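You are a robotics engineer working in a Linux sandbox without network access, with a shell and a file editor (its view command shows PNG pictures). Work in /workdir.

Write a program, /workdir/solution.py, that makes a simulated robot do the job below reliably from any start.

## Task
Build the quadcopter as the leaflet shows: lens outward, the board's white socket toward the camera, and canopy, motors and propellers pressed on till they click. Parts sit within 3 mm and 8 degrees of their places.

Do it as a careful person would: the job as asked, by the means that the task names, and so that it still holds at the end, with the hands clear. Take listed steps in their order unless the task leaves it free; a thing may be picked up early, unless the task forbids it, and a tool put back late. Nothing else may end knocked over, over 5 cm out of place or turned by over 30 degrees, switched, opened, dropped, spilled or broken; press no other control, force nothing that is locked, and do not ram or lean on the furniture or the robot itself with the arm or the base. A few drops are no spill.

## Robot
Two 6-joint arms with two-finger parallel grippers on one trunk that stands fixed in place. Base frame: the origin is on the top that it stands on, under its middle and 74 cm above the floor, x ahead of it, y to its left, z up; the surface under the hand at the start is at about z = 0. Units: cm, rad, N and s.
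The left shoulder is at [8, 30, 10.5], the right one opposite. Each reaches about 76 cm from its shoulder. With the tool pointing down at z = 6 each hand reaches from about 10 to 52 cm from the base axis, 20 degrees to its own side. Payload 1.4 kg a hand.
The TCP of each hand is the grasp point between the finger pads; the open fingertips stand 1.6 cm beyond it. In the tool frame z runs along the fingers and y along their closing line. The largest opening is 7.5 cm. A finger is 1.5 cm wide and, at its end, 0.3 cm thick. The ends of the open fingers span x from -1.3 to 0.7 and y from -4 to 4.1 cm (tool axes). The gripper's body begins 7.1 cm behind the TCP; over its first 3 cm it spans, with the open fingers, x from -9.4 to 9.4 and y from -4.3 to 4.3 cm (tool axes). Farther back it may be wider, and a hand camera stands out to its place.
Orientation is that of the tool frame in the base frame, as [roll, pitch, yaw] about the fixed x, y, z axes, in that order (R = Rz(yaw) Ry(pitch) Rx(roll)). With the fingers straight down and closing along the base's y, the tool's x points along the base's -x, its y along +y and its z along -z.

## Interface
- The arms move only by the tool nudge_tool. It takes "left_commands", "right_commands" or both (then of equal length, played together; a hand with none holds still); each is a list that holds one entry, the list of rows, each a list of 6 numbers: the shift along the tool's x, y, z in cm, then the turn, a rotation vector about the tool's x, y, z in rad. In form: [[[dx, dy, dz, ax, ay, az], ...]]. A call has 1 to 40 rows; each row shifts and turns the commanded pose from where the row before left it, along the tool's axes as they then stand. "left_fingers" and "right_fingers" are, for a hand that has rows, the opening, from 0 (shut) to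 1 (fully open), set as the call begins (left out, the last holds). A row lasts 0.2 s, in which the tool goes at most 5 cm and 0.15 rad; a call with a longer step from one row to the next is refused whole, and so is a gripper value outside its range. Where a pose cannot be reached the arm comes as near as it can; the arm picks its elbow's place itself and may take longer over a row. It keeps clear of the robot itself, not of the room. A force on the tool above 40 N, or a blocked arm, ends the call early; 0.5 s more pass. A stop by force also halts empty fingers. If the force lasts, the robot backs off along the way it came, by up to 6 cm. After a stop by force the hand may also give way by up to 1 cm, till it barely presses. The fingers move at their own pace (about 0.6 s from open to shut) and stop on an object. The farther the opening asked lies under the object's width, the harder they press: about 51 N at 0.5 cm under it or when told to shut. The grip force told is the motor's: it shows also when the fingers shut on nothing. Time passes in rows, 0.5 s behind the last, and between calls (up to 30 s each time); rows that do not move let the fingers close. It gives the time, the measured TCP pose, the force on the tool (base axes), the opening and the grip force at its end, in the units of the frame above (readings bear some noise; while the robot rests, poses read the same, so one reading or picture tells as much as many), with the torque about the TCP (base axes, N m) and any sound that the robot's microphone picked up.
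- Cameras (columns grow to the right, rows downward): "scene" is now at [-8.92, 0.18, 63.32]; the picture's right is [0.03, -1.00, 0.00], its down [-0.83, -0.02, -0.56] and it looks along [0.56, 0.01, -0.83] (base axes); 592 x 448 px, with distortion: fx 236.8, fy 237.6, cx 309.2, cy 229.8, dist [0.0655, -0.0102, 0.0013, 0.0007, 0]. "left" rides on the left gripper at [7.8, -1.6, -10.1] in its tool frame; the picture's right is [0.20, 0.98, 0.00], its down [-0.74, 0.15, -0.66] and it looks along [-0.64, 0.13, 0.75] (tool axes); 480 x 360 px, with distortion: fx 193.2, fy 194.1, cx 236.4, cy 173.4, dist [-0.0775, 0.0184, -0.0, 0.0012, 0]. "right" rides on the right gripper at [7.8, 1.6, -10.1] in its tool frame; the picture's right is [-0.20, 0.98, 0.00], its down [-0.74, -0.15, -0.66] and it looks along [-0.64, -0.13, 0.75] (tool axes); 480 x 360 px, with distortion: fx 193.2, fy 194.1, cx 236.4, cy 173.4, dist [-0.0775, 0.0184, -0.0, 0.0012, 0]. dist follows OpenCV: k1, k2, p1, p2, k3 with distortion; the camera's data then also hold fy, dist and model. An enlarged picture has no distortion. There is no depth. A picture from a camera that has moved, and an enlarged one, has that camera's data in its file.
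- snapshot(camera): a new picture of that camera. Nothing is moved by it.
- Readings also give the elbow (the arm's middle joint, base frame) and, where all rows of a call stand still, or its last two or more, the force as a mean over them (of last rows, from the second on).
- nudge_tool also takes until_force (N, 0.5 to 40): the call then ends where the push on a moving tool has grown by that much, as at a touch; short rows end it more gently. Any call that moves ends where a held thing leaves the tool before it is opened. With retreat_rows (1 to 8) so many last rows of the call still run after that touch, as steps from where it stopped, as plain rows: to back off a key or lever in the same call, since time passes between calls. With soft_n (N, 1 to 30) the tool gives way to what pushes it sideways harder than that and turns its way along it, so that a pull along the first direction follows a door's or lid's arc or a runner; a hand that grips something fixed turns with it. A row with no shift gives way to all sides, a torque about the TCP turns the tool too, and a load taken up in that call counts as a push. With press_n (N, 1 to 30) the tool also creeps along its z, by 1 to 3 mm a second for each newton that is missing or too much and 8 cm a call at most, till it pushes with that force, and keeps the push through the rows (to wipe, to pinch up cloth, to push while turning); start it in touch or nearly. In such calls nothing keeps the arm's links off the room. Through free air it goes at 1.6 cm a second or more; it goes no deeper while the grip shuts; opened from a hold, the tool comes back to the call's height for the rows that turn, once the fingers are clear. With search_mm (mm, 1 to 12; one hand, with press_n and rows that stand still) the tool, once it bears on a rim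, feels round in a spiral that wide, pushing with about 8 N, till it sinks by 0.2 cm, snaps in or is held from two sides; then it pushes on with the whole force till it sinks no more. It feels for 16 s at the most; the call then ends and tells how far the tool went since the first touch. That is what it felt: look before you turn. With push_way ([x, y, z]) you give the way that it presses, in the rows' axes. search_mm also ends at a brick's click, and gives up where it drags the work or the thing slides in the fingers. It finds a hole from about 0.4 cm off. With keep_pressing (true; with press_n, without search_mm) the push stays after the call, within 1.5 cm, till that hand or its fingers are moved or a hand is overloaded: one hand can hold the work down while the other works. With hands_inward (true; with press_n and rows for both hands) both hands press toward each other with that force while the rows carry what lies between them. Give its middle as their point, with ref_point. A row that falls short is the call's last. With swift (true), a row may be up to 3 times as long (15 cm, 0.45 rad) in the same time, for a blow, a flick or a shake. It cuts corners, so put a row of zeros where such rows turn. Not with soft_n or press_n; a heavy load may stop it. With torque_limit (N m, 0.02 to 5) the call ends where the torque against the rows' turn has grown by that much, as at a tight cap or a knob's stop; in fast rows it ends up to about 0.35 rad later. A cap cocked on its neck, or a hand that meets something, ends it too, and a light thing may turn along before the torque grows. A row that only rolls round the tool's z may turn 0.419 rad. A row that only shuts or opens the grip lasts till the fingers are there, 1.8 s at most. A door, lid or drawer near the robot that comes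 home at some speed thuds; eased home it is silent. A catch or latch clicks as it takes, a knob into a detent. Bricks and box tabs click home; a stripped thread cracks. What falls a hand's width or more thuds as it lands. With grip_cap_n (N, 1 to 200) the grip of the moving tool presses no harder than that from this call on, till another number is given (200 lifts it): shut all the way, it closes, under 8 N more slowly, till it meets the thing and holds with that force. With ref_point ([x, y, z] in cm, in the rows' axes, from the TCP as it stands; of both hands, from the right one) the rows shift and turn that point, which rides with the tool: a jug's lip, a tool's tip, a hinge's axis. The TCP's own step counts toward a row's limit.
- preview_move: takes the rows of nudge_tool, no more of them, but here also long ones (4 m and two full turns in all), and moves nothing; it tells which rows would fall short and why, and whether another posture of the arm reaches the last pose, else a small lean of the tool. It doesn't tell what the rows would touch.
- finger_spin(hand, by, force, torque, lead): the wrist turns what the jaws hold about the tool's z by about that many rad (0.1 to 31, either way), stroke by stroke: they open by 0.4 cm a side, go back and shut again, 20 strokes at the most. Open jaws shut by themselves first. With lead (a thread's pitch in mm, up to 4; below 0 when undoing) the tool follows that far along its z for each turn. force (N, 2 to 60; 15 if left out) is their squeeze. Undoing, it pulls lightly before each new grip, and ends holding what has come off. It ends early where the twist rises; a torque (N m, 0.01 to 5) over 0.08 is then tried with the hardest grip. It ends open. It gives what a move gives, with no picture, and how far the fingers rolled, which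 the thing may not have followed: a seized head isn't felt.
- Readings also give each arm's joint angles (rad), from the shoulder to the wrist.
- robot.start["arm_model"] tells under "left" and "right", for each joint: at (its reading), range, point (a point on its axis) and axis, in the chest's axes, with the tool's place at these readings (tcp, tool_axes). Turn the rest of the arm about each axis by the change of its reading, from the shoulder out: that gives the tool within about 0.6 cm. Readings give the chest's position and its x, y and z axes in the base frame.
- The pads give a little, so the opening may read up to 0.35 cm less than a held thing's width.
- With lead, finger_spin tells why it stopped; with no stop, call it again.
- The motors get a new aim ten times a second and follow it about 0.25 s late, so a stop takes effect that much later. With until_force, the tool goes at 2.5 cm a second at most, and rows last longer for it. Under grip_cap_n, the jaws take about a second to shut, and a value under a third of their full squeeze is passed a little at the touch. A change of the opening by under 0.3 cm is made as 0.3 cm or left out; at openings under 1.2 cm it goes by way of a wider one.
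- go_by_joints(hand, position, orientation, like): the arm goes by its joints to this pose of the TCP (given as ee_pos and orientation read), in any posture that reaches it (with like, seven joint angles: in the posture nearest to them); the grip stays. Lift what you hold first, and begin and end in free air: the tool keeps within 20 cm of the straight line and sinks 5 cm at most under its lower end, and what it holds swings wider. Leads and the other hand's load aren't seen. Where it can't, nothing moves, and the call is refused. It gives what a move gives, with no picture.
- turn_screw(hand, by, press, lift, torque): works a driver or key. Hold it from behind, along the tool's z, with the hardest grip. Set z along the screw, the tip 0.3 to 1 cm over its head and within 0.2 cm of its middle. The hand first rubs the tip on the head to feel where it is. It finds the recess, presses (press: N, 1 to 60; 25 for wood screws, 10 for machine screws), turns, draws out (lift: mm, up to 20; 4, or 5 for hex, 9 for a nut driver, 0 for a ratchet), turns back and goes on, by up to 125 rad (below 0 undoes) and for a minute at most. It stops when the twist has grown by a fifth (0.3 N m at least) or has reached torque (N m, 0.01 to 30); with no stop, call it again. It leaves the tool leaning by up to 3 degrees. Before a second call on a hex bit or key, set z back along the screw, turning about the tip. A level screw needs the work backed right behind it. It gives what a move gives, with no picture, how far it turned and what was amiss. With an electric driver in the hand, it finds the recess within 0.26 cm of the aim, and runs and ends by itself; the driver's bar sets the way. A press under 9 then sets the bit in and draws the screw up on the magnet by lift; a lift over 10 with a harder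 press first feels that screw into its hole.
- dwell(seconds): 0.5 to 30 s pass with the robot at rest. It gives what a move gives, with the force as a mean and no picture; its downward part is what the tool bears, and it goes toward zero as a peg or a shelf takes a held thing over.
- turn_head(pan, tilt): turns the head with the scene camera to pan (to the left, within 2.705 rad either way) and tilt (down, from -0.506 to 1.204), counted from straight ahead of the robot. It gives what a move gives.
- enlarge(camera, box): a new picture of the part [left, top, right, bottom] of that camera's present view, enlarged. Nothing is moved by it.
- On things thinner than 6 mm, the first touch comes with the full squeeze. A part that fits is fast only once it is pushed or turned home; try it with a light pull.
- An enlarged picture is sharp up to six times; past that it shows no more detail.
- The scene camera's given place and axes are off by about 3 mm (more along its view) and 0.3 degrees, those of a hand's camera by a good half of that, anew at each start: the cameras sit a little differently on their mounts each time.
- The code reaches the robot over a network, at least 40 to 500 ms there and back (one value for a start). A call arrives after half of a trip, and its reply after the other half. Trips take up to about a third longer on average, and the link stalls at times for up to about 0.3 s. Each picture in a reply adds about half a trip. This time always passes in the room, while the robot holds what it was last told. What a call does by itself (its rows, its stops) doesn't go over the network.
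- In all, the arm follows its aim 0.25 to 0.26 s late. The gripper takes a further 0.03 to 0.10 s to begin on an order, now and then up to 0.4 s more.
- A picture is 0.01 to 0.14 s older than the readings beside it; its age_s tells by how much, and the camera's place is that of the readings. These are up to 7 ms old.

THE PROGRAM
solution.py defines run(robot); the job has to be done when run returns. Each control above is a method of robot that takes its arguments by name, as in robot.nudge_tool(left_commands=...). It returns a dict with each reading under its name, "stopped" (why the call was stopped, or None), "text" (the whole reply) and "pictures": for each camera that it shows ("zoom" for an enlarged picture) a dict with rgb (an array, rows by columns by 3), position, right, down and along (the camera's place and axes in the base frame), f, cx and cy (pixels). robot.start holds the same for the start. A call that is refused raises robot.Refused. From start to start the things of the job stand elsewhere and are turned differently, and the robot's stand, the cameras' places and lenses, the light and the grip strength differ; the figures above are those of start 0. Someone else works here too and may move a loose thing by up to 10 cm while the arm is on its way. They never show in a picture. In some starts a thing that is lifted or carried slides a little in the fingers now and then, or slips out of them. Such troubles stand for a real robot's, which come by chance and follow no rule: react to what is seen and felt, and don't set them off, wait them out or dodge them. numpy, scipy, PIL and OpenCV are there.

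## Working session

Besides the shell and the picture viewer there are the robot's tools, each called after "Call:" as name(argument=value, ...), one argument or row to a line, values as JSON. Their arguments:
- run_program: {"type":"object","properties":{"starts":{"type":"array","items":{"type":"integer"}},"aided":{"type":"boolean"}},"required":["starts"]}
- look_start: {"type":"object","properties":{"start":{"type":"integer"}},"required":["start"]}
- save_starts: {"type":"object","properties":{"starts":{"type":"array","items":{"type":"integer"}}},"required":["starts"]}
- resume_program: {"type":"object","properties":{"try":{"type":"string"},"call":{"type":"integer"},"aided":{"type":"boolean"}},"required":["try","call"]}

Start 0 reads:
clock: 0.0
left_ee_pos: [39.89, 29.74, 13.22]
left_orientation: [-3.136, 0.005, -3.138]
left_wrist_force: [0.0, 0.2, 0.2]
left_torque: [-0.01, -0.01, -0.01]
left_width: 7.5
left_finger_force: 0.0
left_joint angles: [0.003, 0.435, 0.0, 1.265, 1.436, 1.566, 0.007]
left_elbow: [19.09, 29.88, 34.51]
right_ee_pos: [39.74, -29.78, 13.14]
right_orientation: [3.137, 0.002, 3.136]
right_wrist_force: [-0.7, -0.2, 0.0]
right_torque: [0.01, -0.02, 0.03]
right_width: 7.5
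right_finger_force: 0.1
right_joint angles: [0.003, 0.431, 0.0, 1.272, 1.436, 1.566, 0.009]
right_elbow: [18.98, -30.01, 34.49]
chest position: [-0.01, -0.01, 10.5]
chest axes: [[1.0, 0.0, 0.0], [0.0, 1.0, 0.0], [0.0, 0.0, 1.0]]
head pan, tilt: [0.026, 0.979]
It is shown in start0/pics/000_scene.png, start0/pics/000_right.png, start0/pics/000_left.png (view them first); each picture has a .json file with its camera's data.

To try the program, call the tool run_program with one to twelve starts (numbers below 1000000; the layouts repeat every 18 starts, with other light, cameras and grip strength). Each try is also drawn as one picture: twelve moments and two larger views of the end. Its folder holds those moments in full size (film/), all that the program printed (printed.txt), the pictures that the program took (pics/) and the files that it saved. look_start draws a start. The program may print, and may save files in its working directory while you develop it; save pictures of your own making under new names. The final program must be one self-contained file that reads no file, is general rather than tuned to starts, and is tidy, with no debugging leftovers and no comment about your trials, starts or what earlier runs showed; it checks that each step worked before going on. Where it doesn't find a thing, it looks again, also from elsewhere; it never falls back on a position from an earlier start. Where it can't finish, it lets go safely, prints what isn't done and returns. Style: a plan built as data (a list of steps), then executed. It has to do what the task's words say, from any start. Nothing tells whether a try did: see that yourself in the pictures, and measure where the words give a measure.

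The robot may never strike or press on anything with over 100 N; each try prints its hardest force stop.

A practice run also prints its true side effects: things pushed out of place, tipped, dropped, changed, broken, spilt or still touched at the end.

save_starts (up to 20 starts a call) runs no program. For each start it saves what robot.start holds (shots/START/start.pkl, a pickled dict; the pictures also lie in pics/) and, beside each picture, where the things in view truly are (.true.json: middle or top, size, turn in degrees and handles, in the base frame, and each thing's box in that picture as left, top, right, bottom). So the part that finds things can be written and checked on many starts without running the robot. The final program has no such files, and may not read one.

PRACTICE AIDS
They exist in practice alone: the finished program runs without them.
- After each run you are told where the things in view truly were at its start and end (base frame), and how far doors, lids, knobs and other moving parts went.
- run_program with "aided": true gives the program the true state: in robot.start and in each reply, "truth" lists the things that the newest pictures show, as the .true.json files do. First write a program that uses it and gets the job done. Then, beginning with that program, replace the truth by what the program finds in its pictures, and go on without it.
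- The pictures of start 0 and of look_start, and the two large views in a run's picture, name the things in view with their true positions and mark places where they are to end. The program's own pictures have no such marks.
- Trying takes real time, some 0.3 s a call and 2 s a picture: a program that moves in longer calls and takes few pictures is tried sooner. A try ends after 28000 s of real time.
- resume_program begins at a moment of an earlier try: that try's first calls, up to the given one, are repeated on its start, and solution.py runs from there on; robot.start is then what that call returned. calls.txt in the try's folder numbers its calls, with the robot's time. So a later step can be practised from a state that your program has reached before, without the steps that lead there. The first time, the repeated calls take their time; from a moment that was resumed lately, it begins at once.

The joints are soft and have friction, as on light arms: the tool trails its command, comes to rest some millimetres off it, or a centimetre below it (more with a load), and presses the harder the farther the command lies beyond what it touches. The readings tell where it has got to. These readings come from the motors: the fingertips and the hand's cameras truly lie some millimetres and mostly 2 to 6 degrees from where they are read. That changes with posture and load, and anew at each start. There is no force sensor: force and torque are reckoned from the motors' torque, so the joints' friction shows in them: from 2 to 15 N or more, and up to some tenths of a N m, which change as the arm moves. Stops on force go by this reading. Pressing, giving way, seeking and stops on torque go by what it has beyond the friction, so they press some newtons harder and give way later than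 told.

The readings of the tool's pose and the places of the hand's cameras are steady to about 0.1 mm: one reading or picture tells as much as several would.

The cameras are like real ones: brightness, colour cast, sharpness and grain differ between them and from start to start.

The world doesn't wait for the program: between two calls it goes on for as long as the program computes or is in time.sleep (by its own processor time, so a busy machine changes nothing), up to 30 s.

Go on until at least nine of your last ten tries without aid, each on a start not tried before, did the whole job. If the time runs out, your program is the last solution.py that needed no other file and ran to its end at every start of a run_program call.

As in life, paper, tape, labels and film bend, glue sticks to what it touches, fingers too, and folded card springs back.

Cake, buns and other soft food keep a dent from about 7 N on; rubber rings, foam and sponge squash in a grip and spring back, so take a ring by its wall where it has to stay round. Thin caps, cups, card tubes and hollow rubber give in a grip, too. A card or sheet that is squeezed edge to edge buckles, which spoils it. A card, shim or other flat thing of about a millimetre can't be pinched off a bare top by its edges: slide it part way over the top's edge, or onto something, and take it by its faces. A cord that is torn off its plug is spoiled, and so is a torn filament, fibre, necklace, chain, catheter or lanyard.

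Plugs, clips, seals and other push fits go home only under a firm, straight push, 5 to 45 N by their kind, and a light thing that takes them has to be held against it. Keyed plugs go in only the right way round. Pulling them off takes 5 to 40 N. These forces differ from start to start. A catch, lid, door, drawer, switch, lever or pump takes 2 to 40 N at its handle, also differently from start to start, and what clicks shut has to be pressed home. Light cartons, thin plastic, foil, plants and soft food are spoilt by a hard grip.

```bash
cd /workdir; ls -laR . | head -50; cat start0/pics/*.json; nproc; free -g; python3 -c "import numpy, scipy, cv2, PIL; print(numpy.__version__, scipy.__version__, cv2.__version__, PIL.__version__)"
```

```text
.:
total 16
drwxr-xr-x  4 agent agent 4096 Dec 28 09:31 .
drwxr-xr-x 22 root  root  4096 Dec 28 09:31 ..
drwxr-xr-x  2 agent agent 4096 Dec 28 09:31 pics
drwxr-xr-x  3 agent agent 4096 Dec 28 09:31 start0

./pics:
total 8
drwxr-xr-x 2 agent agent 4096 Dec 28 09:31 .
drwxr-xr-x 4 agent agent 4096 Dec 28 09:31 ..

./start0:
total 12
drwxr-xr-x 3 agent agent 4096 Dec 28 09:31 .
drwxr-xr-x 4 agent agent 4096 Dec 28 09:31 ..
drwxr-xr-x 2 agent agent 4096 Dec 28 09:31 pics

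./start0/pics:
total 868
drwxr-xr-x 2 agent agent   4096 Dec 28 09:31 .
drwxr-xr-x 3 agent agent   4096 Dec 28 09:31 ..
-rw-r--r-- 1 agent agent    271 Jan  1  1970 000_left.json
-rw-r--r-- 1 agent agent 227855 Jan  1  1970 000_left.png
-rw-r--r-- 1 agent agent    270 Jan  1  1970 000_right.json
-rw-r--r-- 1 agent agent 247857 Jan  1  1970 000_right.png
-rw-r--r-- 1 agent agent    272 Jan  1  1970 000_scene.json
-rw-r--r-- 1 agent agent 386737 Jan  1  1970 000_scene.png
{"position": [32.07, 28.24, 23.31], "right": [-0.2063, 0.9785, -0.0062], "down": [0.7346, 0.159, 0.6597], "along": [0.6464, 0.1316, -0.7515], "f": 193.2, "cx": 236.4, "cy": 173.4, "fy": 194.1, "dist": [-0.0775, 0.0184, -0.0, 0.0012, 0], "model": "radial", "age_s": 0.039}{"position": [31.97, -28.15, 23.23], "right": [0.2077, 0.9782, 0.004], "down": [0.7372, -0.1592, 0.6567], "along": [0.643, -0.1335, -0.7541], "f": 193.2, "cx": 236.4, "cy": 173.4, "fy": 194.1, "dist": [-0.0775, 0.0184, -0.0, 0.0012, 0], "model": "radial", "age_s": 0.05}{"position": [-8.92, 0.18, 63.32], "right": [0.0255, -0.9997, 0.0], "down": [-0.8301, -0.0211, -0.5573], "along": [0.5571, 0.0142, -0.8303], "f": 236.8, "cx": 309.2, "cy": 229.8, "fy": 237.6, "dist": [0.0655, -0.0102, 0.0013, 0.0007, 0], "model": "radial", "age_s": 0.018}2
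               total        used        free      shared  buff/cache   available
Mem:               3           0           3           0           0           3
Swap:              0           0           0
2.3.5 1.16.1 4.12.0 12.3.0
```

View /workdir/start0/pics/000_scene.png

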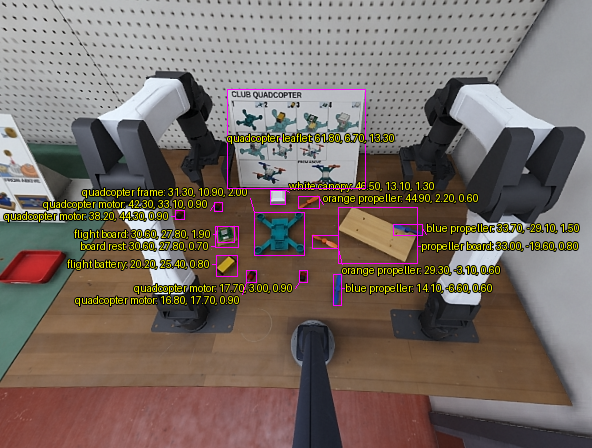

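View /workdir/start0/pics/000_right.png

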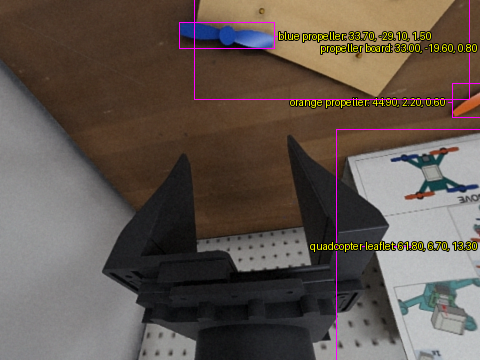

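View /workdir/start0/pics/000_left.png

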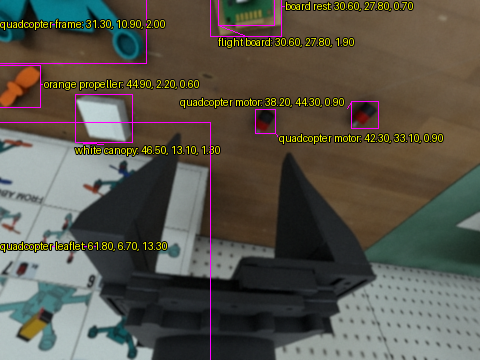

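Call:
save_starts(
  starts=[0,1,2,3,4,5,6,7,8,9,10,11,12,13,14,15,16,17],
)

```text
shots/0: start.pkl, pics/000_scene.true.json, pics/000_right.true.json, pics/000_left.true.json
shots/1: start.pkl, pics/000_scene.true.json, pics/000_right.true.json, pics/000_left.true.json
shots/2: start.pkl, pics/000_scene.true.json, pics/000_right.true.json, pics/000_left.true.json
shots/3: start.pkl, pics/000_scene.true.json, pics/000_right.true.json, pics/000_left.true.json
shots/4: start.pkl, pics/000_scene.true.json, pics/000_right.true.json, pics/000_left.true.json
shots/5: start.pkl, pics/000_scene.true.json, pics/000_right.true.json, pics/000_left.true.json
shots/6: start.pkl, pics/000_scene.true.json, pics/000_right.true.json, pics/000_left.true.json
shots/7: start.pkl, pics/000_scene.true.json, pics/000_right.true.json, pics/000_left.true.json
shots/8: start.pkl, pics/000_scene.true.json, pics/000_right.true.json, pics/000_left.true.json
shots/9: start.pkl, pics/000_scene.true.json, pics/000_right.true.json, pics/000_left.true.json
shots/10: start.pkl, pics/000_scene.true.json, pics/000_right.true.json, pics/000_left.true.json
shots/11: start.pkl, pics/000_scene.true.json, pics/000_right.true.json, pics/000_left.true.json
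shots/12: start.pkl, pics/000_scene.true.json, pics/000_right.true.json, pics/000_left.true.json
shots/13: start.pkl, pics/000_scene.true.json, pics/000_right.true.json, pics/000_left.true.json
shots/14: start.pkl, pics/000_scene.true.json, pics/000_right.true.json, pics/000_left.true.json
shots/15: start.pkl, pics/000_scene.true.json, pics/000_right.true.json, pics/000_left.true.json
shots/16: start.pkl, pics/000_scene.true.json, pics/000_right.true.json, pics/000_left.true.json
shots/17: start.pkl, pics/000_scene.true.json, pics/000_right.true.json, pics/000_left.true.json
```

```bash
cd /workdir; cat > solution.py <<'EOF'
import pickle
from PIL import Image
def run(robot):
    print(robot.start.keys())
    print(robot.start['text'])
    print(robot.start['arm_model'])
    print([m for m in dir(robot) if not m.startswith('_')])
    r = robot.enlarge(camera='scene', box=[220,80,375,195])
    print(r['text'])
    print({k:(v if k!='rgb' else v.shape) for k,v in r['pictures']['zoom'].items()})
    for b in ([225,95,300,150],[295,95,370,150],[225,135,300,190],[295,135,370,190],[245,200,320,260],[205,220,255,280],[260,180,330,215],[300,200,430,270]):
        r = robot.enlarge(camera='scene', box=b)
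EOF
```

```text
(no output)
```

Call:
run_program(
  starts=[0],
  aided=true,
)

```text
start 0: the program ran to its end; ended at 3 s after 9 calls; force stops 0; side effects: none; picture: runs/002_start0/film.png
truly, at the start (base frame, cm): quadcopter frame middle [31.3, 10.9, 2.0], turned -85.0 degrees; flight battery middle [20.2, 25.4, 0.8], turned 55.0 degrees; flight board middle [30.6, 27.8, 1.9], turned -68.0 degrees; quadcopter motor middle [17.7, 3.0, 0.9], turned -11.0 degrees; quadcopter motor middle [38.2, 44.3, 0.9], turned -13.0 degrees; quadcopter motor middle [42.3, 33.1, 0.9], turned -11.0 degrees; quadcopter motor middle [16.8, 17.7, 0.9], turned 158.0 degrees; orange propeller middle [29.3, -3.1, 0.6], turned -118.0 degrees; blue propeller middle [14.1, -6.6, 0.6], turned -10.0 degrees; orange propeller middle [44.9, 2.2, 0.6], turned 130.0 degrees; blue propeller middle [33.7, -29.1, 1.5], turned -109.0 degrees; white canopy middle [46.5, 13.1, 1.3], turned -85.0 degrees; board rest middle [30.6, 27.8, 0.7], turned -68.0 degrees; propeller board middle [33.0, -19.6, 0.8], turned -120.0 degrees; quadcopter leaflet middle [61.8, 6.7, 13.3], turned -89.0 degrees
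truly, at the end (base frame, cm): quadcopter frame middle [31.3, 10.9, 2.0], turned -85.0 degrees; flight battery middle [20.2, 25.4, 0.8], turned 55.0 degrees; flight board middle [30.6, 27.8, 1.9], turned -68.0 degrees; quadcopter motor middle [17.7, 3.0, 0.9], turned -11.0 degrees; quadcopter motor middle [38.2, 44.3, 0.9], turned -13.0 degrees; quadcopter motor middle [42.3, 33.1, 0.9], turned -11.0 degrees; quadcopter motor middle [16.8, 17.7, 0.9], turned 158.0 degrees; orange propeller middle [29.3, -3.1, 0.6], turned -118.0 degrees; blue propeller middle [14.1, -6.6, 0.6], turned -10.0 degrees; orange propeller middle [44.9, 2.2, 0.6], turned 130.0 degrees; blue propeller middle [33.7, -29.1, 1.5], turned -109.0 degrees; white canopy middle [46.5, 13.1, 1.3], turned -85.0 degrees; board rest middle [30.6, 27.8, 0.7], turned -68.0 degrees; propeller board middle [33.0, -19.6, 0.8], turned -120.0 degrees; quadcopter leaflet middle [61.8, 6.7, 13.3], turned -89.0 degrees
 'arm_model'])
clock: 0.0
left_ee_pos: [39.89, 29.74, 13.22]
left_orientation: [-3.136, 0.005, -3.138]
left_wrist_force: [0.0, 0.2, 0.2]
left_torque: [-0.01, -0.01, -0.01]
left_width: 7.5
left_finger_force: 0.0
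left_joint angles: [0.003, 0.435, 0.0, 1.265, 1.436, 1.566, 0.007]
left_elbow: [19.09, 29.88, 34.51]
right_ee_pos: [39.74, -29.78, 13.14]
right_orientation: [3.137, 0.002, 3.136]
right_wrist_force: [-0.7, -0.2, 0.0]
right_torque: [0.01, -0.02, 0.03]
right_width: 7.5
right_finger_force: 0.1
right_joint angles: [0.003, 0.431, 0.0, 1.272, 1.436, 1.566, 0.009]
right_elbow: [18.98, -30.01, 34.49]
chest position: [-0.01, -0.01, 10.5]
chest axes: [[1.0, 0.0, 0.0], [0.0, 1.0, 0.0], [0.0, 0.0, 1.0]]
head pan, tilt: [0.026, 0.979]
{'left': {'at': [0.00419, 0.43389, 0.0, 1.26589, 1.43693, 1.56608, 0.00785], 'range': [[-2.58309, 3.01942], [-1.53589, 2.05949], [0.0, 0.0], [0.03491, 3.05433], [-1.53589, 1.53589], [0.03491, 3.10669], [-2.05949, 2.05949]], 'point': [[6.0, 30.0, -4.09], [8.0, 29.99, 0.0], [8.0, 29.99, 0.0], [19.1, 29.94, 23.96], [44.17, 29.84, 26.76], [48.15, 29.82, 19.38], [44.22, 29.82, 15.83]], 'axis': [[0.0, 0.0, -1.0], [0.0042, 1.0, 0.0], [0.0, 0.0, 0.0], [0.0042, 1.0, 0.0], [0.0042, 1.0, 0.0], [1.0, -0.0042, 0.005], [-0.005, 0.0047, 1.0]], 'slides': [False, False, False, False, False, False, False], 'tcp': [39.89, 29.75, 2.71], 'tool_axes': [[-1.0, -0.0036, -0.005], [-0.0036, 1.0, -0.0048], [0.005, -0.0047, -1.0]]}, 'right': {'at': [0.00349, 0.43145, 0.0, 1.27287, 1.43641, 1.56608, 0.00838], 'range': [[-2.58309, 3.01942], [-1.53589, 2.05949], [0.0, 0.0], [0.03491, 3.05433], [-1.53589, 1.53589], [0.03491, 3.10669], [-2.05949, 2.05949]], 'point': [[6.0, -30.0, -4.09], [8.0, -29.99, 0.0], [8.0, -29.99, 0.0], [19.04, -29.95, 23.98], [44.12, -29.87, 26.67], [48.08, -29.86, 19.27], [44.13, -29.85, 15.74]], 'axis': [[0.0, 0.0, 1.0], [-0.0034, 1.0, 0.0], [0.0, 0.0, 0.0], [-0.0034, 1.0, 0.0], [-0.0034, 1.0, 0.0], [-1.0, -0.0034, -0.001], [0.0009, 0.0046, -1.0]], 'slides': [False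, False, False, False, False, False, False], 'tcp': [39.74, -29.77, 2.64], 'tool_axes': [[-1.0, 0.0049, -0.0009], [0.0049, 1.0, 0.0046], [0.0009, 0.0046, -1.0]]}}
['Refused', 'start']
3.85 times; it has an f, cx and cy of its own
{'position': array([-8.92,  0.18, 63.32]), 'right': array([ 0.0255, -0.9997,  0.    ]), 'down': array([-0.8301, -0.0211, -0.5573]), 'along': array([ 0.5571,  0.0142, -0.8303]), 'f': 911.3, 'cx': 340.3, 'cy': 572.8, 'age_s': 0.035, 'rgb': (450, 592, 3)}
```

```bash
cd /workdir; ls -R runs/002_start0; cat runs/002_start0/printed.txt | head -5; cat runs/002_start0/calls.txt; cat shots/0/pics/000_scene.true.json; ls pics
```

```text
runs/002_start0:
calls.txt
film
film.png
pics
printed.txt
solution.py

runs/002_start0/film:
00_0s.png
01_0s.png
02_0s.png
03_0s.png
04_0s.png
05_0s.png
06_3s.png
07_3s.png
08_3s.png
09_3s.png
10_3s.png
11_3s.png

runs/002_start0/pics:
000_left.json
000_left.png
000_right.json
000_right.png
000_scene.json
000_scene.png
001_zoom.json
001_zoom.png
002_zoom.json
002_zoom.png
003_zoom.json
003_zoom.png
004_zoom.json
004_zoom.png
005_zoom.json
005_zoom.png
006_zoom.json
006_zoom.png
007_zoom.json
007_zoom.png
008_zoom.json
008_zoom.png
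009_zoom.json
009_zoom.png
dict_keys(['stopped', 'text', 'clock', 'left_ee_pos', 'left_orientation', 'left_wrist_force', 'left_torque', 'left_width', 'left_finger_force', 'left_joint angles', 'left_elbow', 'right_ee_pos', 'right_orientation', 'right_wrist_force', 'right_torque', 'right_width', 'right_finger_force', 'right_joint angles', 'right_elbow', 'chest position', 'chest axes', 'head pan, tilt', 'truth', 'pictures', 'arm_model'])
clock: 0.0
left_ee_pos: [39.89, 29.74, 13.22]
left_orientation: [-3.136, 0.005, -3.138]
left_wrist_force: [0.0, 0.2, 0.2]
1 0.1 s enlarge
2 0.5 s enlarge
3 0.9 s enlarge
4 1.3 s enlarge
5 1.6 s enlarge
6 2.0 s enlarge
7 2.4 s enlarge
8 2.8 s enlarge
9 3.1 s enlarge
{"time_s": 0.0, "things": [{"name": "quadcopter frame", "centre": [31.3, 10.9, 2.0], "size": [14.8, 14.8, 4.0], "yaw": -85.0, "tilt": 0, "foot_top_z": [0.0, 4.1], "box": [254, 212, 304, 255]}, {"name": "flight battery", "centre": [20.2, 25.4, 0.8], "size": [2.5, 5.5, 1.6], "yaw": 55.0, "tilt": 0, "foot_top_z": [0.0, 1.6], "box": [216, 255, 237, 276]}, {"name": "flight board", "centre": [30.6, 27.8, 1.9], "size": [4.4, 4.4, 1.2], "yaw": -68.0, "tilt": 0, "foot_top_z": [1.3, 2.5], "box": [217, 226, 234, 242]}, {"name": "quadcopter motor", "centre": [17.7, 3.0, 0.9], "size": [1.8, 1.8, 3.0], "yaw": -11.0, "tilt": 90, "foot_top_z": [0.0, 1.8], "box": [299, 270, 307, 282]}, {"name": "quadcopter motor", "centre": [38.2, 44.3, 0.9], "size": [1.8, 1.8, 3.0], "yaw": -13.0, "tilt": 90, "foot_top_z": [0.0, 1.8], "box": [175, 210, 184, 219]}, {"name": "quadcopter motor", "centre": [42.3, 33.1, 0.9], "size": [1.8, 1.8, 3.0], "yaw": -11.0, "tilt": 90, "foot_top_z": [0.0, 1.8], "box": [214, 202, 222, 211]}, {"name": "quadcopter motor", "centre": [16.8, 17.7, 0.9], "size": [1.8, 1.8, 3.0], "yaw":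 158.0, "tilt": 90, "foot_top_z": [0.0, 1.8], "box": [246, 270, 256, 282]}, {"name": "orange propeller", "centre": [29.3, -3.1, 0.6], "size": [8.8, 1.5, 1.1], "yaw": -118.0, "tilt": 0, "foot_top_z": [0.0, 1.1], "box": [312, 235, 338, 248]}, {"name": "blue propeller", "centre": [14.1, -6.6, 0.6], "size": [8.8, 1.5, 1.1], "yaw": -10.0, "tilt": 0, "foot_top_z": [0.0, 1.1], "box": [333, 274, 341, 305]}, {"name": "orange propeller", "centre": [44.9, 2.2, 0.6], "size": [8.8, 1.5, 1.1], "yaw": 130.0, "tilt": 0, "foot_top_z": [0.0, 1.1], "box": [298, 196, 319, 208]}, {"name": "blue propeller", "centre": [33.7, -29.1, 1.5], "size": [8.8, 1.5, 1.1], "yaw": -109.0, "tilt": 0, "foot_top_z": [0.9, 2.0], "box": [393, 224, 422, 235]}, {"name": "white canopy", "centre": [46.5, 13.1, 1.3], "size": [5.0, 5.0, 2.5], "yaw": -85.0, "tilt": 0, "foot_top_z": [0.0, 2.5], "box": [270, 190, 285, 204]}, {"name": "board rest", "centre": [30.6, 27.8, 0.7], "size": [6.0, 6.0, 1.3], "yaw": -68.0, "tilt": 0, "foot_top_z": [0.0, 1.3], "box": [215, 226, 238, 247]}, {"name": "propeller board", "centre": [33.0, -19.6, 0.8], "size": [22.0, 11.0, 1.5], "yaw": -120.0, "tilt": 0, "foot_top_z": [0.0, 1.5], "box": [338, 207, 417, 263]}, {"name": "quadcopter leaflet", "centre": [61.8, 6.7, 13.3], "size": [42.0, 19.3, 26.5], "yaw": -89.0, "tilt": 0, "foot_top_z": [0.0, 26.5], "box": [227, 89, 365, 188]}]}
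```

View /workdir/runs/002_start0/pics/001_zoom.png

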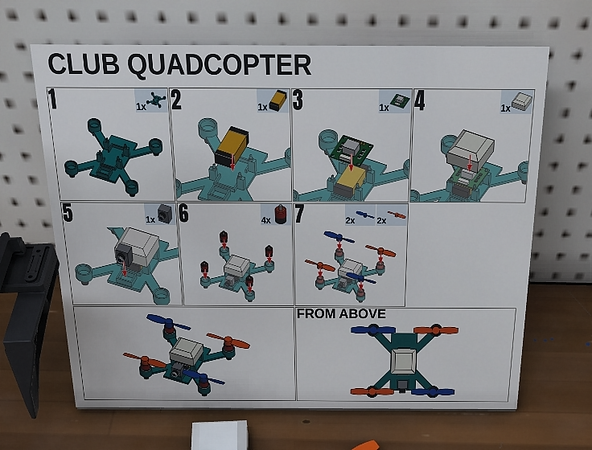

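```bash
cd /workdir; mkdir -p tmp; cat > mont.py <<'EOF'
import sys
from PIL import Image, ImageDraw
def mont(files, out, cols=2, scale=1.0, label=True):
    ims=[Image.open(f).convert('RGB') for f in files]
    ims=[i.resize((int(i.width*scale),int(i.height*scale)),Image.LANCZOS) if scale!=1 else i for i in ims]
    w=max(i.width for i in ims); h=max(i.height for i in ims)
    rows=(len(ims)+cols-1)//cols
    M=Image.new('RGB',(w*cols,h*rows))
    for k,i in enumerate(ims):
        if label:
            ImageDraw.Draw(i).text((2,2),'/'.join(files[k].split('/')[-3:]),fill=(255,255,0))
        M.paste(i,((k%cols)*w,(k//cols)*h))
    M.save(out)
if __name__=='__main__':
    mont(sys.argv[4:],sys.argv[1],int(sys.argv[2]),float(sys.argv[3]))
EOF
python3 mont.py tmp/a.png 2 1 runs/002_start0/pics/00[2-5]_zoom.png; python3 mont.py tmp/b.png 2 1 runs/002_start0/pics/00[6-9]_zoom.png
```

```text
(no output)
```

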